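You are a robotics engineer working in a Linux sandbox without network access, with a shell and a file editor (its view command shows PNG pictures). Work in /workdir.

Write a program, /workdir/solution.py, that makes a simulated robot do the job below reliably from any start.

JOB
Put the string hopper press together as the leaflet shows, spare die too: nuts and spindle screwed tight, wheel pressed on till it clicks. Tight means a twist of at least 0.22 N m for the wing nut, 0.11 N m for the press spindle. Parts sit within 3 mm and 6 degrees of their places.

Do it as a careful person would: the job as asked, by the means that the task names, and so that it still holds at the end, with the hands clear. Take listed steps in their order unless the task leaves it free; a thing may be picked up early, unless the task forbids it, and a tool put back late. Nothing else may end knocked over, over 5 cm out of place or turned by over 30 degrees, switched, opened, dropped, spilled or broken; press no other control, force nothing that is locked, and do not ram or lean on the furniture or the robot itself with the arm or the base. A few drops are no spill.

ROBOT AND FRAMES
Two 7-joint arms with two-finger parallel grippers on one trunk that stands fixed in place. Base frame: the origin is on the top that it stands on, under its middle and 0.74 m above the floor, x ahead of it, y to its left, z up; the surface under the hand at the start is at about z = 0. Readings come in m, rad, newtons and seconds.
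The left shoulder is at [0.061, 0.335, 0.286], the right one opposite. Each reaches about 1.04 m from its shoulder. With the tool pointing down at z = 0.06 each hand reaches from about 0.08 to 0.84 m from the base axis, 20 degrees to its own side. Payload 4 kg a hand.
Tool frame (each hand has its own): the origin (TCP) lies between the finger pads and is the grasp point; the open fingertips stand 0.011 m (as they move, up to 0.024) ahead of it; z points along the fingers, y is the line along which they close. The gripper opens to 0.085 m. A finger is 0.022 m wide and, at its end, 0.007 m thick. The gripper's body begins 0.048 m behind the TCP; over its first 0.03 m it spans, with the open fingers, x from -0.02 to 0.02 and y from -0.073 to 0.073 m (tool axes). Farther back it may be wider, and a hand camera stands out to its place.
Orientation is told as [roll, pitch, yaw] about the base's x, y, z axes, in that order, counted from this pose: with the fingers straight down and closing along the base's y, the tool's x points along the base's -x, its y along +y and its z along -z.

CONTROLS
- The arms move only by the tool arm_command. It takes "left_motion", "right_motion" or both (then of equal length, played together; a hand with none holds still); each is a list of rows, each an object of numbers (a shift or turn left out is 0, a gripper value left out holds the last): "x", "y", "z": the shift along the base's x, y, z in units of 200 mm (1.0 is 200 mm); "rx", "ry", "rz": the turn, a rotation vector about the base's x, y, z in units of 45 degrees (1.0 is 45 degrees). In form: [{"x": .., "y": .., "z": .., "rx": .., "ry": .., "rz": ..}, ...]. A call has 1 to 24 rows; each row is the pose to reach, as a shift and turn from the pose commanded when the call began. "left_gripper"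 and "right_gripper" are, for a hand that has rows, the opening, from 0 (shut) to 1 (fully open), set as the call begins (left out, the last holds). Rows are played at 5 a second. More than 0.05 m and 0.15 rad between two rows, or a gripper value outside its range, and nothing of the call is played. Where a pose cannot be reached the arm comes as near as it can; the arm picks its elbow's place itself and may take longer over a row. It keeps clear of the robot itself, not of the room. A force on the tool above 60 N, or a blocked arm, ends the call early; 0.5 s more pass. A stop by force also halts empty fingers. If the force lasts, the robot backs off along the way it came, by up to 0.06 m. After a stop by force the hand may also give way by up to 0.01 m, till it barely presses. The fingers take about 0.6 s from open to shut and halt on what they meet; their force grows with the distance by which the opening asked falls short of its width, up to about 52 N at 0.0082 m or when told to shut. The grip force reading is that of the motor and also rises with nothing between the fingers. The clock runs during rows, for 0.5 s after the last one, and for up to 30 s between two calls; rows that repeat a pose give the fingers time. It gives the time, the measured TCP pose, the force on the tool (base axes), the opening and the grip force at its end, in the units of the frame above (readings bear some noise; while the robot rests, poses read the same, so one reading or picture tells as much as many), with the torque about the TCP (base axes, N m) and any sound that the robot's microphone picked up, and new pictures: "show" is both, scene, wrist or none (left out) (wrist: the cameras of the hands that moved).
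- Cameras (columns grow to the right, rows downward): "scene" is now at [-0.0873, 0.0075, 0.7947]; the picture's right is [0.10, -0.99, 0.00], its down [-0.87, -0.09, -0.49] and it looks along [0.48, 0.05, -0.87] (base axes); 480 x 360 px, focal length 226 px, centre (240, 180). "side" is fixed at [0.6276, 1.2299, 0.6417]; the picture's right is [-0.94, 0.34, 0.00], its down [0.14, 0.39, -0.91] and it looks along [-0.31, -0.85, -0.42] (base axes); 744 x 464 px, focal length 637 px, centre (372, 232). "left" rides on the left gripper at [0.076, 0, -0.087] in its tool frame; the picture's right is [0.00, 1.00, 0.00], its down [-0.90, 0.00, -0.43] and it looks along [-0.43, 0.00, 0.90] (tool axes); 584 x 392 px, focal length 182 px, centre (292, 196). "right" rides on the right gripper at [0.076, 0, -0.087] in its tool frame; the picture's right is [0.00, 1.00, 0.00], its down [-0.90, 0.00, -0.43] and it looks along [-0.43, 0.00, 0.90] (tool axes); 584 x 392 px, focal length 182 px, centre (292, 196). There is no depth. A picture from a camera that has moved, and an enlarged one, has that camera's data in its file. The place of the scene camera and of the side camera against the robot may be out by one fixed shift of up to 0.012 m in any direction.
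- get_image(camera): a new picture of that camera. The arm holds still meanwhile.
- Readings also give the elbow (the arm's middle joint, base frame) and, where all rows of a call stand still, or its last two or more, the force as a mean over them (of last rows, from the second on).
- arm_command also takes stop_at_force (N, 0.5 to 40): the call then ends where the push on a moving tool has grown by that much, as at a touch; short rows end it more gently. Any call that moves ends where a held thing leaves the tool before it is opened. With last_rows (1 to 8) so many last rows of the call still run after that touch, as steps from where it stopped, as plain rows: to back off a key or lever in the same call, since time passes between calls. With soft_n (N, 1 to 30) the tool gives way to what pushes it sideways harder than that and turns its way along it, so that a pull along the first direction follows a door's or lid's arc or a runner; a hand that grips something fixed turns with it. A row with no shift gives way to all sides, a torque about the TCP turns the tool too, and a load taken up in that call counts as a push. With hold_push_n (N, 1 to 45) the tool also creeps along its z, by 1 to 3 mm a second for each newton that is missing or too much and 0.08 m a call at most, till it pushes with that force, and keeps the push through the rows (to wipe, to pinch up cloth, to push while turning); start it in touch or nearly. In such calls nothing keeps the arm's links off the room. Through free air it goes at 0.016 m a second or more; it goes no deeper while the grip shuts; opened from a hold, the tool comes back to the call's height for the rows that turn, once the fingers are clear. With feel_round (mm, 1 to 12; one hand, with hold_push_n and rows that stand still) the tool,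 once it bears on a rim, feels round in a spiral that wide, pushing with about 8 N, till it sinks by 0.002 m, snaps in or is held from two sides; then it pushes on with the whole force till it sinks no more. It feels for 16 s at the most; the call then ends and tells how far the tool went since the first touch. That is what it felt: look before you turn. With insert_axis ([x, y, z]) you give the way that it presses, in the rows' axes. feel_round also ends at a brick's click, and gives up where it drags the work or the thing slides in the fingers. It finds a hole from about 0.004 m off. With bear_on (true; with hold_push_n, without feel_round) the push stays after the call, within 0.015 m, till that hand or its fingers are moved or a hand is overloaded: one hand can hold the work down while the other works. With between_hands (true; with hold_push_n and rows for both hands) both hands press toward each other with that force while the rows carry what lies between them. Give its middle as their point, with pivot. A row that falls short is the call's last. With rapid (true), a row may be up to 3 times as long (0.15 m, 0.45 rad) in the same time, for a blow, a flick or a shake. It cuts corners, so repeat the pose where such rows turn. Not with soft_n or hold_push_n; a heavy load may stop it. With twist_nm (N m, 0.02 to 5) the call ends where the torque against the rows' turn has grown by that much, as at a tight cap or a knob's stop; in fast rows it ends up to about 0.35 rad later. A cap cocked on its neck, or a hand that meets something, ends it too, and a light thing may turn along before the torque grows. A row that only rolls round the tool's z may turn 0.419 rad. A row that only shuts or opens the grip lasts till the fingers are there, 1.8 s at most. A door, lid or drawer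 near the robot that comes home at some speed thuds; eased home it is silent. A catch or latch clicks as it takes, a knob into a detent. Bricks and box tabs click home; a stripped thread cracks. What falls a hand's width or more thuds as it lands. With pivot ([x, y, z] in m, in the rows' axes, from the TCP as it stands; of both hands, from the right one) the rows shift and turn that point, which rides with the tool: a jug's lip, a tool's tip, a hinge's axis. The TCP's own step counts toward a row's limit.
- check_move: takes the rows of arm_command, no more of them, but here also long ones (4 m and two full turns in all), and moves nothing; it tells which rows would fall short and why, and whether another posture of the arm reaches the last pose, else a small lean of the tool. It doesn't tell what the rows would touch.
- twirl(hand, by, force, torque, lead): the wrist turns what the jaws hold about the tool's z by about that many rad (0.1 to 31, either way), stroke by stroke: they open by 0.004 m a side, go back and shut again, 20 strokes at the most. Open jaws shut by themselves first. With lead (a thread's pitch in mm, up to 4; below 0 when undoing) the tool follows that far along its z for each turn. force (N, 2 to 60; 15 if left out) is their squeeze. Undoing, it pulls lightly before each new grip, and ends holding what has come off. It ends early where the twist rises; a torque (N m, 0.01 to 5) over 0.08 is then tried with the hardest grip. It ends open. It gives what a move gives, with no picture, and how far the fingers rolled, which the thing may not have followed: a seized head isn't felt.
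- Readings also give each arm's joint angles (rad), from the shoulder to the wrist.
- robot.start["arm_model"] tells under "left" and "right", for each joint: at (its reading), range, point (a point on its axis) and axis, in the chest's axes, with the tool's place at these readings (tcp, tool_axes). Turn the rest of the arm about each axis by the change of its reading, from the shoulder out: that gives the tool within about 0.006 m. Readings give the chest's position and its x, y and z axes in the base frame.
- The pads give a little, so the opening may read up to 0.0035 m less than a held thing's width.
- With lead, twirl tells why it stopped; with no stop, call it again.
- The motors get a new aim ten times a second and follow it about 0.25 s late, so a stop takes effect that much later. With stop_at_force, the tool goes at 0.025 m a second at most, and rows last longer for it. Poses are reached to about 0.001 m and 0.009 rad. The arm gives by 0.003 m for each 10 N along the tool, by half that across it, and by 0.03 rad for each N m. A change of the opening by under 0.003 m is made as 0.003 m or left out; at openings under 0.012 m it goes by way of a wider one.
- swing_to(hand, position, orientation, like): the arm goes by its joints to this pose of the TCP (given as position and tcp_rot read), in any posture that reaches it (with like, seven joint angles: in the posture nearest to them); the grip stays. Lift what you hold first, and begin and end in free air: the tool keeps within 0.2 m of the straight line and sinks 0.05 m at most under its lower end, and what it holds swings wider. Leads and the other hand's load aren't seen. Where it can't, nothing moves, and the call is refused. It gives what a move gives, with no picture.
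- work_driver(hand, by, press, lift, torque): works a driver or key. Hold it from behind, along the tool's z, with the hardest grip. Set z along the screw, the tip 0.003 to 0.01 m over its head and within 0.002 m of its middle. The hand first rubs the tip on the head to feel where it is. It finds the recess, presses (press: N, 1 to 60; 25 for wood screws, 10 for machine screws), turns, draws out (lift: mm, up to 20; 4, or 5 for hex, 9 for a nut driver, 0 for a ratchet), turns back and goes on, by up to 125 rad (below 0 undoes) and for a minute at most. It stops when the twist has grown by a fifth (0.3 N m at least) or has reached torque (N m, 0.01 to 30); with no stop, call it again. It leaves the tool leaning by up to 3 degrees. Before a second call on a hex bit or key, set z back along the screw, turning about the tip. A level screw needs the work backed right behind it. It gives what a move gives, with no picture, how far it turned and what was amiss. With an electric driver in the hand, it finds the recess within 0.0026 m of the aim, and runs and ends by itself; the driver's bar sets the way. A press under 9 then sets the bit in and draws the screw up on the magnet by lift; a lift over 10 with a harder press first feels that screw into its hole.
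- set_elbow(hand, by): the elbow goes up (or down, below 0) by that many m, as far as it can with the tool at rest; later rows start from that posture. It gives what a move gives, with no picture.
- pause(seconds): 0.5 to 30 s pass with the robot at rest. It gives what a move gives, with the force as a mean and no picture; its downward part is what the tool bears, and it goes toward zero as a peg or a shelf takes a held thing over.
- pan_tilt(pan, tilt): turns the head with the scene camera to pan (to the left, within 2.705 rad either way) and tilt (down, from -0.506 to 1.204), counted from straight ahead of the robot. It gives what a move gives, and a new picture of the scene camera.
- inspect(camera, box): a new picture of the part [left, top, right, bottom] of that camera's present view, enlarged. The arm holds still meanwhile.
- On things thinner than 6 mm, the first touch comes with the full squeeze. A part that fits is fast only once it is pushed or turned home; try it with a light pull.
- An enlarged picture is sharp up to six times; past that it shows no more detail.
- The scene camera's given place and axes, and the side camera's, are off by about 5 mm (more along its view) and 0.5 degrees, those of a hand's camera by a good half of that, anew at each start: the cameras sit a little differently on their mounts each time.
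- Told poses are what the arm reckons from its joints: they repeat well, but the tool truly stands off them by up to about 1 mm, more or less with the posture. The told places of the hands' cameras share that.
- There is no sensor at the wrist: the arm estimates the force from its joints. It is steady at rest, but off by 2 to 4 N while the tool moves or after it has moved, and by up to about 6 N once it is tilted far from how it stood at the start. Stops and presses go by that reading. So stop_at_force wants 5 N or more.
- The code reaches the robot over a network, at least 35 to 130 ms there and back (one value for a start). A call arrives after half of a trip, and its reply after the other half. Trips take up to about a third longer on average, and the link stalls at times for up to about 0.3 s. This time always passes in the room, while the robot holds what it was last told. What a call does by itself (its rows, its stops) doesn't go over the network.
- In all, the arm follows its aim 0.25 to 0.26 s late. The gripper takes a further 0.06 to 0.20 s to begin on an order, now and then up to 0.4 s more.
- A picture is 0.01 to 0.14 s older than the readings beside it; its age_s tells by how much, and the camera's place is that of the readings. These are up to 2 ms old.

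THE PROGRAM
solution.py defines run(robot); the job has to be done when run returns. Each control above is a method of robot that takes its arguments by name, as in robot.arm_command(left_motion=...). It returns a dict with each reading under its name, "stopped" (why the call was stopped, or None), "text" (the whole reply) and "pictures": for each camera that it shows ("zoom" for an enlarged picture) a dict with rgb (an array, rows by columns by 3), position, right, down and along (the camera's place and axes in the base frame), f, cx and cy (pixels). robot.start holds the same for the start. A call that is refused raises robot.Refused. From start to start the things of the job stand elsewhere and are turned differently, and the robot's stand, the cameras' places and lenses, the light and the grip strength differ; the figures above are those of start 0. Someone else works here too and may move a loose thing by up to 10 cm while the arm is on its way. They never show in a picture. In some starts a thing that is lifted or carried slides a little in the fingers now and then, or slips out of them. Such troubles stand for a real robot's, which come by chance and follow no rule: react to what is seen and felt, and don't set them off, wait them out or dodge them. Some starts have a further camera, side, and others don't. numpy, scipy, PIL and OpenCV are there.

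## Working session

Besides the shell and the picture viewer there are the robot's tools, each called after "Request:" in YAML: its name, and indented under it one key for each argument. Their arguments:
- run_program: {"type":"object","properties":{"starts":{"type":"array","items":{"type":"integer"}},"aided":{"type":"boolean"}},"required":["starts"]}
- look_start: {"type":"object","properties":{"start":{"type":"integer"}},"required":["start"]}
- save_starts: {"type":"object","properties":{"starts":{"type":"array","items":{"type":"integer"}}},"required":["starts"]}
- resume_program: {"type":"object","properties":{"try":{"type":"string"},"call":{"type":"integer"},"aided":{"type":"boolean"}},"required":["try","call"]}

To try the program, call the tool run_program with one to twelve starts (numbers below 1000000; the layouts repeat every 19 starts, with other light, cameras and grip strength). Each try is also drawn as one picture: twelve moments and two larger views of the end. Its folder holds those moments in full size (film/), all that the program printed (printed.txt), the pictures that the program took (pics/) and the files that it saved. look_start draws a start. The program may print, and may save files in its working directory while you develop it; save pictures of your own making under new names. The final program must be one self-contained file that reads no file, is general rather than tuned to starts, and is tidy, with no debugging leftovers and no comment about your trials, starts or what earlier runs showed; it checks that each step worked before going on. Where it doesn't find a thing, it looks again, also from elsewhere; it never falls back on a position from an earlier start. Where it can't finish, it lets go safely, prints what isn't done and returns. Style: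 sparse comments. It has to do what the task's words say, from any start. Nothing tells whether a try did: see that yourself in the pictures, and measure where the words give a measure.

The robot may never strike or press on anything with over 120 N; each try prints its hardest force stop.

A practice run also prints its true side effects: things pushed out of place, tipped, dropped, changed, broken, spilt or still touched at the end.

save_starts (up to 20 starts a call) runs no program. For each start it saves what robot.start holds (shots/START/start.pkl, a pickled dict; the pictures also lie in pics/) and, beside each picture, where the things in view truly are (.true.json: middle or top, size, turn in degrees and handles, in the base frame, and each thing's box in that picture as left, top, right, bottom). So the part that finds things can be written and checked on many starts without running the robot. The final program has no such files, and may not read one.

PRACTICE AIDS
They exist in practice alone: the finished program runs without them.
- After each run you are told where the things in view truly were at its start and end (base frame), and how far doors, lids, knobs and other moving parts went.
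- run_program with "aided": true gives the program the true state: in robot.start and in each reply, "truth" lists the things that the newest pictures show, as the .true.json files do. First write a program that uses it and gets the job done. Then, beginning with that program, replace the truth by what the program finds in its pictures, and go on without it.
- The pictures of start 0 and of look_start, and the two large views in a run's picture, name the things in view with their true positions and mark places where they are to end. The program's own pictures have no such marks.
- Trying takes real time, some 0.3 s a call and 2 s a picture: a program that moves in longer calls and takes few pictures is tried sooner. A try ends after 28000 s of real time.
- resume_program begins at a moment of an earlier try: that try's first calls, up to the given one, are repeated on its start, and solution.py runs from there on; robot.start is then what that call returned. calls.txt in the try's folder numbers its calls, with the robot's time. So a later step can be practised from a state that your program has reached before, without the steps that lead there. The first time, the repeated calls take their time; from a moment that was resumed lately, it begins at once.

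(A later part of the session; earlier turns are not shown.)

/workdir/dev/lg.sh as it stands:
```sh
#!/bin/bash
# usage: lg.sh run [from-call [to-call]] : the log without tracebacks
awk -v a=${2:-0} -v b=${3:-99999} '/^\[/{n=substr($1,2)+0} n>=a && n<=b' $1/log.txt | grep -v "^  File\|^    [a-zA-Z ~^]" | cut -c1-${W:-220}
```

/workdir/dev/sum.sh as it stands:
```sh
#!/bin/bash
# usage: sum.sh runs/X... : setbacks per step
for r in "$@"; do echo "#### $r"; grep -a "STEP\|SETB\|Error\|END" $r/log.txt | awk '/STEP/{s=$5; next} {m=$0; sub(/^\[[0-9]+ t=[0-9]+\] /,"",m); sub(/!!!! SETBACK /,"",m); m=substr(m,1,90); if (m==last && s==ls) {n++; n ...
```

Request:
run_program:
  starts: [59,63,64,65,66,67,68,69,70,71,72,73]

```text
start 59: the program ran to its end; ended at 1480 s after 739 calls; force stops 0; side effects: none; picture: runs/040_start59/film.png
truly, at the start (base frame, m): press stand middle [0.36, -0.035, 0.101], turned -90.0 degrees; steel catch dish middle [0.533, 0.375, 0.02], turned 56.0 degrees; short spacer middle [0.269, 0.329, 0.03], turned 72.0 degrees; long spacer middle [0.223, 0.328, 0.05], turned -178.0 degrees; short spacer middle [0.233, -0.029, 0.03], turned 53.0 degrees; long spacer middle [0.216, 0.286, 0.05], turned 62.0 degrees; barrel bracket middle [0.475, -0.325, 0.028], turned -90.0 degrees; brass noodle die middle [0.147, 0.097, 0.009], turned -171.0 degrees; copper star die middle [0.355, 0.326, 0.019], turned 69.0 degrees; brass barrel middle [0.485, 0.239, 0.041], turned -64.0 degrees; wooden piston middle [0.395, 0.137, 0.036], turned -117.0 degrees; top bridge middle [0.385, -0.325, 0.03], turned -90.0 degrees; wing nut middle [0.235, -0.258, 0.019], turned -23.0 degrees; wing nut middle [0.321, -0.39, 0.019], turned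 31.0 degrees; press spindle middle [0.304, -0.286, 0.025], turned 5.0 degrees; black hand wheel middle [0.182, -0.148, 0.017], turned 71.0 degrees
truly, at the end (base frame, m): press stand middle [0.36, -0.035, 0.101], turned -90.0 degrees; steel catch dish middle [0.39, -0.034, 0.038], turned -15.0 degrees; short spacer middle [0.39, 0.046, 0.048], turned -19.0 degrees; long spacer middle [0.39, -0.115, 0.12], turned 75.0 degrees; short spacer middle [0.39, -0.115, 0.048], turned 27.0 degrees; long spacer middle [0.39, 0.045, 0.12], turned -27.0 degrees; barrel bracket middle [0.39, -0.034, 0.074], turned -90.0 degrees; brass noodle die middle [0.389, -0.034, 0.077], turned 117.0 degrees; copper star die middle [0.309, 0.025, 0.037], turned 34.0 degrees; brass barrel middle [0.389, -0.035, 0.103], turned -114.0 degrees; wooden piston middle [0.389, -0.036, 0.124], turned -172.0 degrees; top bridge middle [0.39, -0.035, 0.168], turned -90.0 degrees; wing nut middle [0.39, -0.115, 0.187], turned 35.0 degrees; wing nut middle [0.39, 0.045, 0.187], turned 40.0 degrees; press spindle middle [0.39, -0.035, 0.184], turned 173.0 degrees; black hand wheel middle [0.39, -0.035, 0.213], turned -148.0 degrees

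start 63: the program ran to its end; ended at 1224 s after 605 calls; force stops 0; side effects: none; picture: runs/040_start63/film.png
truly, at the start (base frame, m): press stand middle [0.356, 0.071, 0.101], turned -90.0 degrees; steel catch dish middle [0.504, 0.516, 0.019], turned -106.0 degrees; short spacer middle [0.268, 0.336, 0.03], turned -132.0 degrees; long spacer middle [0.267, 0.249, 0.05], turned 148.0 degrees; short spacer middle [0.2, 0.135, 0.03], turned -29.0 degrees; long spacer middle [0.315, 0.402, 0.05], turned 170.0 degrees; barrel bracket middle [0.47, -0.22, 0.028], turned -90.0 degrees; brass noodle die middle [0.218, 0.453, 0.019], turned 85.0 degrees; copper star die middle [0.328, 0.52, 0.016], turned 64.0 degrees; brass barrel middle [0.511, 0.329, 0.041], turned 143.0 degrees; wooden piston middle [0.4, 0.237, 0.036], turned -76.0 degrees; top bridge middle [0.38, -0.219, 0.03], turned -90.0 degrees; wing nut middle [0.207, 0.06, 0.019], turned 110.0 degrees; wing nut middle [0.255, -0.119, 0.019], turned -56.0 degrees; press spindle middle [0.149, 0.046, 0.015], turned 94.0 degrees; black hand wheel middle [0.234, -0.275, 0.019], turned 116.0 degrees
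truly, at the end (base frame, m): press stand middle [0.357, 0.071, 0.101], turned -90.0 degrees; steel catch dish middle [0.386, 0.071, 0.038], turned -156.0 degrees; short spacer middle [0.386, -0.009, 0.048], turned 76.0 degrees; long spacer middle [0.387, 0.151, 0.12], turned 102.0 degrees; short spacer middle [0.387, 0.151, 0.048], turned -51.0 degrees; long spacer middle [0.387, -0.009, 0.12], turned 41.0 degrees; barrel bracket middle [0.387, 0.071, 0.074], turned -91.0 degrees; brass noodle die middle [0.387, 0.071, 0.077], turned -158.0 degrees; copper star die middle [0.306, 0.131, 0.037], turned 44.0 degrees; brass barrel middle [0.387, 0.071, 0.103], turned 58.0 degrees; wooden piston middle [0.388, 0.071, 0.124], turned -112.0 degrees; top bridge middle [0.386, 0.071, 0.168], turned -90.0 degrees; wing nut middle [0.386, -0.009, 0.187], turned 38.0 degrees; wing nut middle [0.387, 0.151, 0.187], turned -40.0 degrees; press spindle middle [0.386, 0.071, 0.184], turned 80.0 degrees; black hand wheel middle [0.386, 0.071, 0.213], turned 157.0 degrees

start 64: the program ran to its end; ended at 1386 s after 712 calls; force stops 0; side effects: none; picture: runs/040_start64/film.png
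truly, at the start (base frame, m): press stand middle [0.371, 0.045, 0.101], turned 19.0 degrees; steel catch dish middle [0.361, 0.504, 0.02], turned 77.0 degrees; short spacer middle [0.197, 0.116, 0.03], turned -72.0 degrees; long spacer middle [0.174, 0.397, 0.04], turned 5.0 degrees; short spacer middle [0.196, 0.057, 0.03], turned 16.0 degrees; long spacer middle [0.288, 0.214, 0.05], turned -166.0 degrees; barrel bracket middle [0.475, -0.225, 0.028], turned -90.0 degrees; brass noodle die middle [0.18, 0.234, 0.016], turned 107.0 degrees; copper star die middle [0.35, 0.381, 0.019], turned 8.0 degrees; brass barrel middle [0.488, 0.412, 0.041], turned -115.0 degrees; wooden piston middle [0.379, 0.256, 0.036], turned 30.0 degrees; top bridge middle [0.385, -0.225, 0.03], turned -90.0 degrees; wing nut middle [0.182, -0.103, 0.009], turned 7.0 degrees; wing nut middle [0.267, -0.238, 0.019], turned -147.0 degrees; press spindle middle [0.306, -0.3, 0.025], turned 29.0 degrees; black hand wheel middle [0.151, -0.186, 0.009], turned 58.0 degrees
truly, at the end (base frame, m): press stand middle [0.371, 0.045, 0.101], turned 19.0 degrees; steel catch dish middle [0.36, 0.073, 0.038], turned 7.0 degrees; short spacer middle [0.285, 0.047, 0.048], turned -37.0 degrees; long spacer middle [0.437, 0.099, 0.12], turned 38.0 degrees; short spacer middle [0.437, 0.099, 0.048], turned -24.0 degrees; long spacer middle [0.285, 0.047, 0.12], turned 108.0 degrees; barrel bracket middle [0.36, 0.073, 0.074], turned 20.0 degrees; brass noodle die middle [0.36, 0.073, 0.077], turned 87.0 degrees; copper star die middle [0.331, -0.023, 0.037], turned -22.0 degrees; brass barrel middle [0.361, 0.073, 0.103], turned -90.0 degrees; wooden piston middle [0.361, 0.074, 0.124], turned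 -11.0 degrees; top bridge middle [0.362, 0.073, 0.168], turned 19.0 degrees; wing nut middle [0.436, 0.099, 0.187], turned 130.0 degrees; wing nut middle [0.285, 0.046, 0.187], turned -67.0 degrees; press spindle middle [0.362, 0.073, 0.184], turned 106.0 degrees; black hand wheel middle [0.362, 0.073, 0.213], turned 102.0 degrees

start 65: the program ran to its end; ended at 1247 s after 639 calls; force stops 0; side effects: none; picture: runs/040_start65/film.png
truly, at the start (base frame, m): press stand middle [0.374, 0.121, 0.101], turned -1.0 degrees; steel catch dish middle [0.517, 0.546, 0.02], turned -152.0 degrees; short spacer middle [0.241, 0.387, 0.03], turned 40.0 degrees; long spacer middle [0.172, 0.339, 0.04], turned -162.0 degrees; short spacer middle [0.292, 0.389, 0.03], turned 13.0 degrees; long spacer middle [0.175, 0.282, 0.04], turned -144.0 degrees; barrel bracket middle [0.475, -0.175, 0.028], turned -90.0 degrees; brass noodle die middle [0.204, 0.469, 0.019], turned -153.0 degrees; copper star die middle [0.334, 0.529, 0.019], turned 119.0 degrees; brass barrel middle [0.366, 0.397, 0.041], turned -129.0 degrees; wooden piston middle [0.396, 0.298, 0.036], turned -84.0 degrees; top bridge middle [0.385, -0.175, 0.03], turned -90.0 degrees; wing nut middle [0.229, -0.04, 0.019], turned 83.0 degrees; wing nut middle [0.155, -0.176, 0.009], turned 12.0 degrees; press spindle middle [0.218, 0.063, 0.025], turned -128.0 degrees; black hand wheel middle [0.27, -0.165, 0.019], turned -13.0 degrees
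truly, at the end (base frame, m): press stand middle [0.374, 0.121, 0.101], turned -1.0 degrees; steel catch dish middle [0.374, 0.152, 0.038], turned 125.0 degrees; short spacer middle [0.295, 0.153, 0.048], turned 20.0 degrees; long spacer middle [0.454, 0.15, 0.12], turned 155.0 degrees; short spacer middle [0.455, 0.15, 0.048], turned -12.0 degrees; long spacer middle [0.294, 0.153, 0.12], turned -159.0 degrees; barrel bracket middle [0.374, 0.152, 0.074], turned -1.0 degrees; brass noodle die middle [0.375, 0.152, 0.077], turned -152.0 degrees; copper star die middle [0.314, 0.072, 0.037], turned 38.0 degrees; brass barrel middle [0.374, 0.152, 0.103], turned -140.0 degrees; wooden piston middle [0.375, 0.152, 0.124], turned -96.0 degrees; top bridge middle [0.375, 0.152, 0.168], turned -1.0 degrees; wing nut middle [0.295, 0.153, 0.187], turned 170.0 degrees; wing nut middle [0.455, 0.15, 0.187], turned 86.0 degrees; press spindle middle [0.375, 0.152, 0.184], turned -64.0 degrees; black hand wheel middle [0.375, 0.152, 0.213], turned 15.0 degrees

start 66: the program ran to its end; ended at 1386 s after 759 calls; force stops 0; side effects: none; picture: runs/040_start66/film.png
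truly, at the start (base frame, m): press stand middle [0.324, 0.016, 0.101], turned -95.0 degrees; steel catch dish middle [0.484, 0.438, 0.018], turned -93.0 degrees; short spacer middle [0.092, 0.215, 0.02], turned 81.0 degrees; long spacer middle [0.167, 0.402, 0.05], turned -150.0 degrees; short spacer middle [0.25, 0.454, 0.03], turned 12.0 degrees; long spacer middle [0.211, 0.178, 0.05], turned 163.0 degrees; barrel bracket middle [0.423, -0.268, 0.028], turned -90.0 degrees; brass noodle die middle [0.16, 0.303, 0.019], turned -136.0 degrees; copper star die middle [0.29, 0.356, 0.019], turned -90.0 degrees; brass barrel middle [0.376, 0.302, 0.041], turned -90.0 degrees; wooden piston middle [0.335, 0.193, 0.036], turned 8.0 degrees; top bridge middle [0.333, -0.269, 0.03], turned -90.0 degrees; wing nut middle [0.148, -0.335, 0.019], turned -156.0 degrees; wing nut middle [0.092, -0.112, 0.009], turned 53.0 degrees; press spindle middle [0.151, 0.09, 0.025], turned 112.0 degrees; black hand wheel middle [0.251, -0.224, 0.019], turned 71.0 degrees
truly, at the end (base frame, m): press stand middle [0.324, 0.016, 0.101], turned -95.0 degrees; steel catch dish middle [0.355, 0.015, 0.038], turned -167.0 degrees; short spacer middle [0.348, -0.066, 0.048], turned -13.0 degrees; long spacer middle [0.347, -0.066, 0.12], turned -169.0 degrees; short spacer middle [0.361, 0.093, 0.048], turned -82.0 degrees; long spacer middle [0.361, 0.094, 0.12], turned 133.0 degrees; barrel bracket middle [0.354, 0.014, 0.074], turned -95.0 degrees; brass noodle die middle [0.353, 0.014, 0.077], turned -145.0 degrees; copper star die middle [0.278, 0.08, 0.037], turned -140.0 degrees; brass barrel middle [0.353, 0.014, 0.103], turned -134.0 degrees; wooden piston middle [0.354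, 0.014, 0.124], turned -27.0 degrees; top bridge middle [0.354, 0.014, 0.168], turned -95.0 degrees; wing nut middle [0.347, -0.066, 0.187], turned -88.0 degrees; wing nut middle [0.36, 0.094, 0.187], turned 73.0 degrees; press spindle middle [0.029, 0.065, 0.015], turned -165.0 degrees; black hand wheel middle [0.251, -0.224, 0.019], turned 71.0 degrees
Stopped: the press spindle was not found. Not done: press spindle, hand wheel.

start 67: the program ran to its end; ended at 1364 s after 710 calls; force stops 0; side effects: none; picture: runs/040_start67/film.png
truly, at the start (base frame, m): press stand middle [0.36, 0.065, 0.101], turned -90.0 degrees; steel catch dish middle [0.512, 0.493, 0.02], turned -169.0 degrees; short spacer middle [0.155, 0.435, 0.01], turned -91.0 degrees; long spacer middle [0.266, 0.247, 0.05], turned 134.0 degrees; short spacer middle [0.163, 0.04, 0.01], turned 98.0 degrees; long spacer middle [0.169, 0.094, 0.04], turned -63.0 degrees; barrel bracket middle [0.475, -0.225, 0.028], turned -90.0 degrees; brass noodle die middle [0.284, 0.493, 0.019], turned -85.0 degrees; copper star die middle [0.345, 0.4, 0.019], turned -90.0 degrees; brass barrel middle [0.393, 0.328, 0.041], turned 89.0 degrees; wooden piston middle [0.484, 0.234, 0.036], turned -46.0 degrees; top bridge middle [0.385, -0.225, 0.03], turned -90.0 degrees; wing nut middle [0.208, -0.122, 0.019], turned -114.0 degrees; wing nut middle [0.234, -0.251, 0.019], turned -166.0 degrees; press spindle middle [0.22, -0.022, 0.025], turned 156.0 degrees; black hand wheel middle [0.156, -0.248, 0.009], turned 65.0 degrees
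truly, at the end (base frame, m): press stand middle [0.36, 0.065, 0.101], turned -90.0 degrees; steel catch dish middle [0.39, 0.064, 0.038], turned -92.0 degrees; short spacer middle [0.39, 0.145, 0.048], turned 177.0 degrees; long spacer middle [0.39, -0.016, 0.12], turned -73.0 degrees; short spacer middle [0.39, -0.015, 0.048], turned -93.0 degrees; long spacer middle [0.391, 0.144, 0.12], turned -9.0 degrees; barrel bracket middle [0.391, 0.065, 0.074], turned -90.0 degrees; brass noodle die middle [0.39, 0.065, 0.077], turned -120.0 degrees; copper star die middle [0.309, 0.125, 0.037], turned -132.0 degrees; brass barrel middle [0.39, 0.065, 0.103], turned 75.0 degrees; wooden piston middle [0.391, 0.065, 0.124], turned -60.0 degrees; top bridge middle [0.39, 0.065, 0.168], turned -91.0 degrees; wing nut middle [0.39, 0.145, 0.187], turned -50.0 degrees; wing nut middle [0.39, -0.015, 0.187], turned -65.0 degrees; press spindle middle [0.39, 0.065, 0.184], turned 82.0 degrees; black hand wheel middle [0.39, 0.065, 0.213], turned 82.0 degrees

start 68: the program ran to its end; ended at 781 s after 439 calls; force stops 0; side effects: pr barrel on the floor; picture: runs/040_start68/film.png
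truly, at the start (base frame, m): press stand middle [0.392, -0.194, 0.101], turned -13.0 degrees; steel catch dish middle [0.505, 0.167, 0.02], turned 163.0 degrees; short spacer middle [0.253, 0.139, 0.03], turned -131.0 degrees; long spacer middle [0.291, 0.299, 0.05], turned 11.0 degrees; short spacer middle [0.157, -0.015, 0.02], turned -36.0 degrees; long spacer middle [0.202, -0.174, 0.05], turned -37.0 degrees; barrel bracket middle [0.475, -0.425, 0.028], turned -90.0 degrees; brass noodle die middle [0.173, 0.167, 0.015], turned -145.0 degrees; copper star die middle [0.386, 0.179, 0.019], turned 177.0 degrees; brass barrel middle [0.36, 0.382, 0.025], turned 0.0 degrees; wooden piston middle [0.442, 0.053, 0.036], turned 47.0 degrees; top bridge middle [0.385, -0.425, 0.03], turned -90.0 degrees; wing nut middle [0.257, -0.411, 0.019], turned 11.0 degrees; wing nut middle [0.148, -0.232, 0.009], turned -157.0 degrees; press spindle middle [0.214, -0.467, 0.025], turned -176.0 degrees; black hand wheel middle [0.176, -0.322, 0.016], turned -103.0 degrees
truly, at the end (base frame, m): press stand middle [0.392, -0.194, 0.101], turned -13.0 degrees; steel catch dish middle [0.399, -0.164, 0.038], turned 160.0 degrees; short spacer middle [0.477, -0.182, 0.048], turned -66.0 degrees; long spacer middle [0.291, 0.299, 0.05], turned 11.0 degrees; short spacer middle [0.321, -0.147, 0.048], turned -15.0 degrees; long spacer middle [0.202, -0.174, 0.05], turned -37.0 degrees; barrel bracket middle [0.398, -0.165, 0.074], turned -13.0 degrees; brass noodle die middle [0.399, -0.165, 0.077], turned 161.0 degrees; copper star die middle [0.324, -0.23, 0.037], turned 83.0 degrees; brass barrel middle [0.066, 1.613, -0.714], turned -147.0 degrees; wooden piston middle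 [0.442, 0.053, 0.036], turned 47.0 degrees; top bridge middle [0.385, -0.425, 0.03], turned -90.0 degrees; wing nut middle [0.257, -0.411, 0.019], turned 11.0 degrees; wing nut middle [0.148, -0.232, 0.009], turned -157.0 degrees; press spindle middle [0.214, -0.467, 0.025], turned -176.0 degrees; black hand wheel middle [0.176, -0.322, 0.016], turned -103.0 degrees
Stopped: the barrel was not found. Not done: barrel, piston, long spacer, long spacer, top bridge, wing nut, wing nut, press spindle, hand wheel.

start 69: the program ran to its end; ended at 1257 s after 612 calls; force stops 0; side effects: none; picture: runs/040_start69/film.png
truly, at the start (base frame, m): press stand middle [0.36, -0.035, 0.101], turned -90.0 degrees; steel catch dish middle [0.375, 0.42, 0.017], turned -144.0 degrees; short spacer middle [0.207, 0.246, 0.03], turned -170.0 degrees; long spacer middle [0.234, -0.08, 0.05], turned -52.0 degrees; short spacer middle [0.223, -0.002, 0.03], turned 138.0 degrees; long spacer middle [0.179, 0.086, 0.04], turned -125.0 degrees; barrel bracket middle [0.475, -0.325, 0.028], turned -90.0 degrees; brass noodle die middle [0.232, 0.383, 0.019], turned 47.0 degrees; copper star die middle [0.371, 0.247, 0.019], turned 78.0 degrees; brass barrel middle [0.484, 0.252, 0.041], turned 108.0 degrees; wooden piston middle [0.438, 0.148, 0.036], turned 35.0 degrees; top bridge middle [0.385, -0.325, 0.03], turned -90.0 degrees; wing nut middle [0.15, 0.034, 0.009], turned -178.0 degrees; wing nut middle [0.233, -0.169, 0.019], turned 71.0 degrees; press spindle middle [0.306, -0.341, 0.025], turned 76.0 degrees; black hand wheel middle [0.161, -0.156, 0.009], turned -125.0 degrees
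truly, at the end (base frame, m): press stand middle [0.36, -0.035, 0.101], turned -90.0 degrees; steel catch dish middle [0.39, -0.034, 0.038], turned -1.0 degrees; short spacer middle [0.39, -0.114, 0.048], turned -130.0 degrees; long spacer middle [0.39, -0.114, 0.12], turned -27.0 degrees; short spacer middle [0.39, 0.046, 0.048], turned 174.0 degrees; long spacer middle [0.389, 0.046, 0.12], turned -135.0 degrees; barrel bracket middle [0.39, -0.034, 0.074], turned -90.0 degrees; brass noodle die middle [0.39, -0.035, 0.077], turned 62.0 degrees; copper star die middle [0.309, 0.025, 0.037], turned 16.0 degrees; brass barrel middle [0.389, -0.035, 0.103], turned 63.0 degrees; wooden piston middle [0.389, -0.036, 0.124], turned 25.0 degrees; top bridge middle [0.39, -0.035, 0.168], turned -90.0 degrees; wing nut middle [0.39, -0.115, 0.187], turned 78.0 degrees; wing nut middle [0.39, 0.045, 0.187], turned 80.0 degrees; press spindle middle [0.39, -0.035, 0.184], turned -180.0 degrees; black hand wheel middle [0.39, -0.035, 0.213], turned -94.0 degrees

start 70: the program ran to its end; ended at 1326 s after 647 calls; force stops 0; side effects: none; picture: runs/040_start70/film.png
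truly, at the start (base frame, m): press stand middle [0.319, 0.067, 0.101], turned -159.0 degrees; steel catch dish middle [0.536, 0.436, 0.019], turned 177.0 degrees; short spacer middle [0.172, 0.312, 0.02], turned 90.0 degrees; long spacer middle [0.287, 0.288, 0.05], turned -173.0 degrees; short spacer middle [0.258, 0.214, 0.03], turned 178.0 degrees; long spacer middle [0.146, 0.062, 0.04], turned 173.0 degrees; barrel bracket middle [0.475, -0.225, 0.028], turned -90.0 degrees; brass noodle die middle [0.156, 0.402, 0.009], turned -123.0 degrees; copper star die middle [0.378, 0.388, 0.019], turned 151.0 degrees; brass barrel middle [0.465, 0.325, 0.041], turned -90.0 degrees; wooden piston middle [0.376, 0.258, 0.036], turned 122.0 degrees; top bridge middle [0.385, -0.225, 0.03], turned -90.0 degrees; wing nut middle [0.242, -0.21, 0.019], turned 18.0 degrees; wing nut middle [0.29, -0.094, 0.019], turned 56.0 degrees; press spindle middle [0.25, -0.259, 0.025], turned 33.0 degrees; black hand wheel middle [0.171, -0.142, 0.015], turned 21.0 degrees
truly, at the end (base frame, m): press stand middle [0.319, 0.067, 0.101], turned -159.0 degrees; steel catch dish middle [0.328, 0.039, 0.038], turned 128.0 degrees; short spacer middle [0.255, 0.01, 0.048], turned 6.0 degrees; long spacer middle [0.255, 0.011, 0.12], turned 107.0 degrees; short spacer middle [0.405, 0.067, 0.048], turned 140.0 degrees; long spacer middle [0.404, 0.067, 0.12], turned -167.0 degrees; barrel bracket middle [0.33, 0.038, 0.074], turned -159.0 degrees; brass noodle die middle [0.33, 0.038, 0.077], turned -107.0 degrees; copper star die middle [0.358, 0.134, 0.037], turned 123.0 degrees; brass barrel middle [0.331, 0.039, 0.103], turned -134.0 degrees; wooden piston middle [0.33, 0.039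, 0.124], turned 68.0 degrees; top bridge middle [0.329, 0.039, 0.168], turned 21.0 degrees; wing nut middle [0.255, 0.011, 0.187], turned 47.0 degrees; wing nut middle [0.405, 0.067, 0.187], turned 55.0 degrees; press spindle middle [0.329, 0.039, 0.184], turned 168.0 degrees; black hand wheel middle [0.329, 0.039, 0.213], turned 58.0 degrees

start 71: the program ran to its end; ended at 1230 s after 601 calls; force stops 0; side effects: none; picture: runs/040_start71/film.png
truly, at the start (base frame, m): press stand middle [0.36, -0.035, 0.101], turned -90.0 degrees; steel catch dish middle [0.467, 0.385, 0.02], turned 67.0 degrees; short spacer middle [0.152, 0.035, 0.01], turned 85.0 degrees; long spacer middle [0.246, 0.297, 0.05], turned 160.0 degrees; short spacer middle [0.246, -0.207, 0.03], turned -4.0 degrees; long spacer middle [0.221, -0.095, 0.05], turned -32.0 degrees; barrel bracket middle [0.475, -0.325, 0.028], turned -90.0 degrees; brass noodle die middle [0.17, 0.314, 0.015], turned 164.0 degrees; copper star die middle [0.33, 0.409, 0.018], turned -63.0 degrees; brass barrel middle [0.465, 0.225, 0.041], turned -90.0 degrees; wooden piston middle [0.353, 0.183, 0.036], turned 105.0 degrees; top bridge middle [0.385, -0.325, 0.03], turned -90.0 degrees; wing nut middle [0.196, -0.212, 0.019], turned 180.0 degrees; wing nut middle [0.282, -0.28, 0.019], turned 30.0 degrees; press spindle middle [0.186, -0.125, 0.015], turned 97.0 degrees; black hand wheel middle [0.258, -0.404, 0.019], turned -159.0 degrees
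truly, at the end (base frame, m): press stand middle [0.36, -0.035, 0.101], turned -90.0 degrees; steel catch dish middle [0.39, -0.034, 0.038], turned 14.0 degrees; short spacer middle [0.389, -0.115, 0.048], turned 78.0 degrees; long spacer middle [0.39, 0.045, 0.12], turned 119.0 degrees; short spacer middle [0.39, 0.046, 0.048], turned 21.0 degrees; long spacer middle [0.39, -0.115, 0.12], turned -67.0 degrees; barrel bracket middle [0.39, -0.036, 0.074], turned -90.0 degrees; brass noodle die middle [0.39, -0.035, 0.077], turned -155.0 degrees; copper star die middle [0.31, 0.025, 0.037], turned -86.0 degrees; brass barrel middle [0.39, -0.035, 0.103], turned -100.0 degrees; wooden piston middle [0.39, -0.035, 0.124], turned 76.0 degrees; top bridge middle [0.391, -0.035, 0.168], turned -90.0 degrees; wing nut middle [0.39, 0.045, 0.187], turned 89.0 degrees; wing nut middle [0.39, -0.115, 0.187], turned 38.0 degrees; press spindle middle [0.391, -0.035, 0.184], turned -145.0 degrees; black hand wheel middle [0.391, -0.035, 0.213], turned -153.0 degrees

start 72: the program ran to its end; ended at 1249 s after 637 calls; force stops 0; side effects: none; picture: runs/040_start72/film.png
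truly, at the start (base frame, m): press stand middle [0.36, -0.085, 0.101], turned -90.0 degrees; steel catch dish middle [0.335, 0.366, 0.018], turned 65.0 degrees; short spacer middle [0.145, -0.003, 0.02], turned 154.0 degrees; long spacer middle [0.267, 0.201, 0.05], turned 140.0 degrees; short spacer middle [0.173, 0.254, 0.02], turned -173.0 degrees; long spacer middle [0.285, 0.116, 0.05], turned -172.0 degrees; barrel bracket middle [0.475, -0.375, 0.028], turned -90.0 degrees; brass noodle die middle [0.209, 0.065, 0.019], turned 10.0 degrees; copper star die middle [0.513, 0.263, 0.019], turned 110.0 degrees; brass barrel middle [0.42, 0.173, 0.041], turned 17.0 degrees; wooden piston middle [0.451, 0.07, 0.036], turned 87.0 degrees; top bridge middle [0.385, -0.375, 0.03], turned -90.0 degrees; wing nut middle [0.199, -0.189, 0.019], turned 14.0 degrees; wing nut middle [0.171, -0.312, 0.009], turned -55.0 degrees; press spindle middle [0.23, -0.032, 0.025], turned -36.0 degrees; black hand wheel middle [0.259, -0.316, 0.019], turned -93.0 degrees
truly, at the end (base frame, m): press stand middle [0.36, -0.085, 0.101], turned -90.0 degrees; steel catch dish middle [0.39, -0.084, 0.038], turned -26.0 degrees; short spacer middle [0.39, -0.005, 0.048], turned -90.0 degrees; long spacer middle [0.39, -0.165, 0.12], turned 84.0 degrees; short spacer middle [0.39, -0.165, 0.048], turned -113.0 degrees; long spacer middle [0.39, -0.005, 0.12], turned 158.0 degrees; barrel bracket middle [0.39, -0.085, 0.074], turned -90.0 degrees; brass noodle die middle [0.39, -0.085, 0.077], turned -45.0 degrees; copper star die middle [0.31, -0.024, 0.037], turned 20.0 degrees; brass barrel middle [0.39, -0.085, 0.103], turned 6.0 degrees; wooden piston middle [0.39, -0.085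, 0.124], turned 42.0 degrees; top bridge middle [0.39, -0.084, 0.168], turned -90.0 degrees; wing nut middle [0.39, -0.005, 0.187], turned 73.0 degrees; wing nut middle [0.39, -0.165, 0.187], turned -43.0 degrees; press spindle middle [0.39, -0.084, 0.184], turned -23.0 degrees; black hand wheel middle [0.39, -0.084, 0.213], turned -7.0 degrees

start 73: the program ran to its end; ended at 1267 s after 643 calls; force stops 0; side effects: none; picture: runs/040_start73/film.png
truly, at the start (base frame, m): press stand middle [0.375, 0.062, 0.101], turned 93.0 degrees; steel catch dish middle [0.542, 0.373, 0.018], turned 125.0 degrees; short spacer middle [0.193, 0.392, 0.03], turned 98.0 degrees; long spacer middle [0.301, 0.345, 0.05], turned 83.0 degrees; short spacer middle [0.239, 0.027, 0.03], turned -127.0 degrees; long spacer middle [0.155, 0.345, 0.04], turned -45.0 degrees; barrel bracket middle [0.475, -0.225, 0.028], turned -90.0 degrees; brass noodle die middle [0.206, 0.486, 0.019], turned 20.0 degrees; copper star die middle [0.512, 0.52, 0.015], turned 102.0 degrees; brass barrel middle [0.382, 0.328, 0.041], turned 96.0 degrees; wooden piston middle [0.339, 0.237, 0.036], turned -111.0 degrees; top bridge middle [0.385, -0.225, 0.03], turned -90.0 degrees; wing nut middle [0.273, -0.328, 0.019], turned 172.0 degrees; wing nut middle [0.14, 0.006, 0.009], turned -86.0 degrees; press spindle middle [0.277, -0.278, 0.025], turned 34.0 degrees; black hand wheel middle [0.144, -0.107, 0.009], turned -53.0 degrees
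truly, at the end (base frame, m): press stand middle [0.375, 0.061, 0.101], turned 93.0 degrees; steel catch dish middle [0.345, 0.061, 0.038], turned 57.0 degrees; short spacer middle [0.341, 0.14, 0.048], turned 111.0 degrees; long spacer middle [0.349, -0.02, 0.12], turned -4.0 degrees; short spacer middle [0.349, -0.019, 0.048], turned -135.0 degrees; long spacer middle [0.34, 0.14, 0.12], turned -134.0 degrees; barrel bracket middle [0.345, 0.06, 0.074], turned -87.0 degrees; brass noodle die middle [0.345, 0.061, 0.077], turned 19.0 degrees; copper star die middle [0.427, 0.004, 0.037], turned 68.0 degrees; brass barrel middle [0.345, 0.06, 0.103], turned 44.0 degrees; wooden piston middle [0.345, 0.059, 0.124], turned 177.0 degrees; top bridge middle [0.345, 0.06, 0.168], turned -87.0 degrees; wing nut middle [0.349, -0.02, 0.187], turned 91.0 degrees; wing nut middle [0.341, 0.14, 0.187], turned 95.0 degrees; press spindle middle [0.345, 0.06, 0.184], turned -59.0 degrees; black hand wheel middle [0.345, 0.06, 0.213], turned -14.0 degrees
```

```bash
cd /workdir; dev/sum.sh runs/040_* 2>&1 | grep -v "swing_to was refused" | cut -c1-160 | uniq
```

```text
#### runs/040_start59
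  [44 step 0 the star die slipped out of the fingers
  [170 step 5 the noodle die is not where it was seen
  [609 step 14 the hand wheel slipped out of the fingers
  [620 step 14 the hand wheel is not where it was seen
     x3
  [641 step 14 the hand wheel was not found
     x2
  [685 step 14 the hand wheel slipped out of the fingers
  [739 step 14 END
#### runs/040_start63
     x2
  [535 step 13 the press spindle needs another grip as it now lies
  [605 step 14 END
#### runs/040_start64
  [430 step 12 the wing nut needs another grip as it now lies
  [446 step 12 the wing nut slipped out of the fingers
  [454 step 12 the wing nut needs another grip as it now lies
     x2
  [632 step 13 the press spindle is not where it was seen
  [712 step 14 END
#### runs/040_start65
  [540 step 13 the press spindle is not where it was seen
  [639 step 14 END
#### runs/040_start66
  [546 step 13 the press spindle is not where it was seen
     x4
  [589 step 13 the press spindle was not found
     x3
  [644 step 13 the press spindle is not where it was seen
  [649 step 13 the press spindle was not found
     x3
  [711 step 13 the press spindle is not where it was seen
     x4
  [757 step 13 the press spindle was not found
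  [759 step 13 END
#### runs/040_start67
  [37 step 0 the star die is not where it was seen
  [51 step 0 the star die slipped out of the fingers
  [197 step 5 the noodle die slipped out of the fingers
     x2
  [291 step 8 the long spacer slipped out of the fingers
     x2
  [505 step 12 the wing nut needs another grip as it now lies
  [625 step 13 the press spindle is not where it was seen
  [710 step 14 END
#### runs/040_start68
  [158 step 5 the noodle die slipped out of the fingers
  [196 step 6 the barrel slipped out of the fingers
  [201 step 6 the barrel was not found
     x15
  [439 step 6 END
#### runs/040_start69
  [531 step 13 the press spindle is not where it was seen
  [612 step 14 END
#### runs/040_start70
  [88 step 2 the short spacer is not where it was seen
  [100 step 2 the short spacer needs another grip as it now lies
  [553 step 13 the press spindle is not where it was seen
  [647 step 14 END
#### runs/040_start71
     x2
  [601 step 14 END
#### runs/040_start72
  [434 step 12 the wing nut needs another grip as it now lies
  [558 step 13 the press spindle is not where it was seen
  [637 step 14 END
#### runs/040_start73
     x2
  [557 step 13 the press spindle is not where it was seen
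  [643 step 14 END
```

```bash
cd /workdir; grep -n "STEP 6" runs/040_start68/log.txt | head -3; W=200 dev/lg.sh runs/040_start68 172 225 | cut -c1-200
```

```text
209:[184 t=303] ==== STEP 6 barrel
228:[201 t=328] ==== STEP 6 barrel
250:[218 t=358] ==== STEP 6 barrel
[172 t=287]     arm_c r [0 0 0 0 0 0] {'right_gripper': 0.0} -> [403.6   4.3  37. ] F [-0.7 -0.7  0.4] T [ 11. -34.   4.] o 57.7 ff 45.3 j7 -2.107  
[173 t=288]     arm_c r [ 0.  0. 60.  0.  0.  0.]  -> [403.    4.5  97.3] F [-1.3 -2.1 -1.2] T [ 18. -28.  -7.] o 57.7 ff 45.5 j7 -2.169  
[174 t=288] sight_held noodle die [174] score 0.62 n 812 d [-0.2 -0.5 -0.3] r [ 0.1 -0.3  0. ] at [403.6   5.   79.3] tilt 0.2
[175 t=290]     swing r   -> [ 398.4 -165.5  242.7] F [-1.1  1.4  1.4] T [-21. -19.   2.] o 57.7 ff 45.6 j7 -2.356  
[176 t=290] sight_stand press stand [176] score 0.68 n 644 d [ 0.2 -0.3 -0.2] r [0. 0. 0.] at [ 392.6 -194.6  103.8] tilt 0.0
[177 t=291]     arm_c r [-0.   0.1 -0.8  0.  -0.1 -0.2]  -> [ 398.5 -165.6  241.5] F [-1.4  1.3  1.5] T [-17. -28.   1.] o 57.7 ff 44.6 j7 -2.353  
[178 t=297]     arm_c r [  -0.1    0.2 -122.6   -0.1   -0.2   -0. ] {'stop_at_force': 9} -> [ 397.8 -165.2  118.8] F [ 0.7 -1.3  0. ] T [ 8. -3.  5.] o 57.7 ff 45.1 j7 -2.18  
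[179 t=297] sight_held noodle die [179] score 0.62 n 806 d [0.3 0.5 0.3] r [-0.1  0.1 -0. ] at [ 398.  -164.8  100.5] tilt 0.2
[179 t=297] line_up barrel bracket [179] score 0.42 n 708 d [-0.6  0.   0.3] r [0. 0. 0.] at [ 398.4 -165.1   74.3] tilt 0.0
[180 t=298]     arm_c r [ 0.5 -0.3  0.7  0.1  0.2  0.5]  -> [ 398.8 -165.2  119.1] F [-0.1 -1.  -0.6] T [-4. -9. -3.] o 57.7 ff 44.8 j7 -2.171  
[181 t=299]     arm_c r [ -0.   -0.  -16.6   0.    0.    0. ] {'stop_at_force': 10} -> [ 398.5 -165.9  102.7] F [0.3 0.4 0. ] T [-22.  -3.  13.] o 57.7 ff 45.3 j7 -2.14  
[182 t=300]     arm_c r [0 0 0 0 0 0] {'right_gripper': 0.808} -> [ 398.4 -165.1  102.4] F [-0.1 -0.5  1.8] T [-5.  3.  2.] o 68.9 ff 0.2 j7 -2.142  
[183 t=303]     arm_c r [-0.   0.3 60.   0.   0.   0. ] {'stop_at_force': 12} -> [ 398.6 -165.5  162.6] F [ 0.3 -0.8 -0.4] T [ -1.  -3. -13.] o 68.9 ff 0.0 j7 -2.248  
[184 t=303] upright noodle die score 0.70 n 609 d [ 0.4  0.2 -0.6] foot 57.6 yaw 57 tilt 0.4
[184 t=303] ==== STEP 6 barrel
[184 t=303] plan barrel cpu 0.9 from [360.2 382.3  25. ] to noodle die [ 398.4 -165.1   72. ] left 2.01 w 51 z [-0.87, 0.0, -0.5] at [ 7.8  0.  50.5]
[185 t=306]     arm_c l [0 0 0 0 0 0] {'left_gripper': 0.808} -> [284.5 673.7 357.1] F [ 1.   1.1 -1.4] T [ 2. 26. 10.] o 69.3 ff 0.1 j7 -1.175  
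[186 t=308]     swing r   -> [ 422.  -381.4  372.9] F [-1.3 -2.4  0.8] T [ 22. -17.   9.] o 68.9 ff 0.1 j7 -2.272  
[187 t=310]     swing r   -> [ 284.3 -674.2  357.8] F [0.6 0.1 1.4] T [-16.   7.  10.] o 68.9 ff 0.0 j7 -2.21  
[188 t=313]     swing l   -> [360.4 431.5  84.8] F [1.1 1.3 0.1] T [-9. 27. -4.] o 69.3 ff 0.0 j7 -1.189  
[189 t=313] sight_loose barrel [189] score 0.71 n 587 d [-0.1  0.2 -0. ] r [-0. -0.  0.] at [360.1 382.5  24.9] tilt 90.0
[190 t=316]     arm_c l [ -0.3 -19.5 -34.7  -0.2   0.1   0.2] {'stop_at_force': 9} -> [359.5 412.2  49.7] F [-0.7  0.7 -0.8] T [-10.   8.   5.] o 69.3 ff 0.0 j7 -1.222  
[191 t=316] sight_loose barrel [191] score 0.76 n 641 d [-0.1  0.1  0.1] r [ 0.  0. -0.] at [360.  382.6  25. ] tilt 90.0
[192 t=317]     arm_c l [  0.5 -10.1 -16.9   0.2  -0.    0.1] {'stop_at_force': 9} -> [360.2 402.3  33.1] F [-0.1 -1.1  1.3] T [34. 13. -3.] o 69.3 ff 0.0 j7 -1.239  
[193 t=319]     arm_c l [0 0 0 0 0 0] {'left_gripper': 0.0} -> [360.3 402.3  33. ] F [-0.8 -1.3  0.6] T [23.  1.  5.] o 49.3 ff 46.0 j7 -1.241  
[194 t=320]     arm_c l [ 0.   0.  60.4  0.   0.   0. ]  -> [360.7 402.5  94.3] F [-0.4  0.  -3.4] T [18.  0.  4.] o 49.3 ff 45.9 j7 -1.239  
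[195 t=320] sight_held barrel [195] score 0.75 n 609 d [ 0.2 -0.1  0.1] r [-0.  0. -0.] at [360.2 382.9  86. ] tilt 89.9
[196 t=322]     swing l   -> [455.1 427.6 166.4] F [-1.5  0.2 -1.1] T [10. -1. 11.] o 0.0 ff 23.9 j7 -1.222 STOP stopped (left hand): the held thing left the tool; the commanded pose is now the measur
[196 t=322] !!!! SETBACK the barrel slipped out of the fingers
[197 t=324]     arm_c l [0 0 0 0 0 0] {'left_gripper': 1.0} -> [454.7 427.4 166.1] F [ 1.6 -1.2  0. ] T [24. 45.  6.] o 84.7 ff 0.0 j7 -1.218  left joints allow a turn about the tool's z of: [5.236, -
[198 t=326]     swing l   -> [428.2 318.5 296.4] F [ 0.5 -0.3  0.6] T [16. 17. 17.] o 84.7 ff 0.0 j7 -1.574  
[200 t=328]     swing l   -> [428.3 419.2 296.1] F [ 1.7 -0.6 -1.3] T [26. 25. 13.] o 84.7 ff 0.1 j7 -1.271  
[201 t=328] find_parts ['barrel'] [199, 201] cpu 0
[201 t=328] ==== STEP 6 barrel
[201 t=328] !!!! SETBACK the barrel was not found
[202 t=329]     arm_c l [0 0 0 0 0 0] {'left_gripper': 1.0} -> [428.3 419.1 296.2] F [ 1.7 -0.6 -1.2] T [26. 25. 12.] o 84.7 ff 0.1 j7 -1.272  
[203 t=330]     arm_c r [0 0 0 0 0 0] {'right_gripper': 1.0} -> [ 284.6 -673.2  357.3] F [0.  0.1 1.3] T [-17.  -6.  -4.] o 85.1 ff 0.1 j7 -2.21  
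[204 t=332]     swing l   -> [284.  673.7 357.5] F [0.7 0.  0.4] T [ 9. 19.  6.] o 84.7 ff 0.0 j7 -1.175  
[205 t=335]     swing r   -> [ 305.2 -572.8  366.2] F [-0.4 -1.6  0.8] T [ 12. -38. -14.] o 85.1 ff 0.1 j7 -1.702  
[207 t=336]     swing r   -> [ 305.5 -392.4  366.1] F [0.3 0.  0.9] T [ -4. -28. -13.] o 85.1 ff 0.1 j7 -2.0  
[209 t=339]     swing r   -> [ 305.4 -212.9  366. ] F [ 1.1 -0.8  1.1] T [ 13. -18. -10.] o 85.1 ff 0.1 j7 -2.302  
[211 t=342]     swing r   -> [ 284.  -673.7  357.1] F [0.  0.2 0.9] T [ -4. -20.   0.] o 85.1 ff 0.0 j7 -2.211  
[212 t=346]     swing l   -> [305.3 225.1 366.3] F [ 1.3  1.1 -0.1] T [ 5. 23. 14.] o 84.7 ff 0.1 j7 -1.763  
[214 t=349]     swing l   -> [305.7  45.  366.7] F [ 0.3  0.2 -1.1] T [-2. 10.  5.] o 84.7 ff 0.1 j7 -2.138  
[216 t=353]     swing l   -> [328.2  23.1 288.2] F [-0.3 -0.2  0.5] T [10. -5.  0.] o 84.7 ff 0.0 j7 -0.874  
[217 t=358]     swing l   -> [305.2 -33.  366.2] F [ 0.1  0.1 -1.4] T [ 3. 17.  0.] o 84.7 ff 0.0 j7 0.393  
[218 t=358] update piston [206, 208, 210, 213, 215, 218] score 0.79 n 170 d [-0.9 -0.8  0.3] r [ 0. -0.  0.] at [441.3  52.6  36.2] tilt 0.0
[218 t=358] update hand wheel [206, 208, 210, 213, 215, 218] score 0.66 n 317 d [ 0.9  1.2 -0.9] r [-0.   0.1 -0.3] at [ 177.  -321.8   15.4] tilt 14.8
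[218 t=358] update long spacer [206, 208, 210, 213, 215, 218] score 0.54 n 52 d [-0.3 -0.3  0. ] r [-0. -0.  0.] at [290.6 299.   50. ] tilt 0.0
[218 t=358] update wing nut [206, 208, 210, 213, 215, 218] score 0.60 n 124 d [ 1.2  1.1 -0.2] r [-0.2  1.   1. ] at [ 257.2 -410.6   18.9] tilt 90.0
[218 t=358] update long spacer [206, 208, 210, 213, 215, 218] score 0.54 n 178 d [0.5 1.1 0.4] r [0. 0. 0.] at [ 202.1 -173.7   50.2] tilt 0.0
[218 t=358] update wing nut [206, 208, 210, 213, 215, 218] score 0.47 n 121 d [0.9 1.1 0.2] r [-1.1  2.6  2. ] at [ 148.1 -231.7    8.9] tilt 90.0
[218 t=358] update top bridge [206, 208, 210, 213, 215, 218] score 0.53 n 536 d [ 1.3  0.9 -0. ] r [-0. -0. -0.] at [ 385.7 -424.4   30. ] tilt 0.0
[218 t=358] update press spindle [206, 208, 210, 213, 215, 218] score 0.43 n 157 d [-0.7  0.3 -0.3] r [-0.7  6.5 -0.1] at [ 213.2 -467.8   24.6] tilt 96.5
[218 t=358] find_parts ['barrel'] [206, 208, 210, 213, 215, 218] cpu 2
[218 t=358] ==== STEP 6 barrel
[218 t=358] !!!! SETBACK the barrel was not found
[219 t=361]     arm_c l [0 0 0 0 0 0] {'left_gripper': 1.0} -> [305.3 -32.8 366.1] F [ 0.2  0.1 -1.4] T [ 2. 18. -1.] o 84.7 ff 0.0 j7 0.393  
[220 t=362]     arm_c r [0 0 0 0 0 0] {'right_gripper': 1.0} -> [ 284.4 -673.3  357.2] F [-0.1  0.1  1. ] T [ -4. -22.   1.] o 85.1 ff 0.1 j7 -2.211  
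[221 t=365]     swing l   -> [461.3 327.7 352.2] F [ 1.8 -0.5 -1. ] T [20. 31. -1.] o 84.7 ff 0.2 j7 0.368  
[222 t=368]     swing l   -> [259.9 666.8 358.2] F [ 0.1 -0.7 -0.9] T [23.  2. -1.] o 84.7 ff 0.1 j7 0.314  
[223 t=370]     swing r   -> [ 336.8 -464.9  366.4] F [-0.3  0.5  2.8] T [ -3. -39.  -7.] o 85.1 ff 0.1 j7 -1.81  
[225 t=372]     swing r   -> [ 336.4 -284.6  366.2] F [-2.1  0.3  2.1] T [  4. -56.   2.] o 85.1 ff 0.2 j7 -2.129  
```

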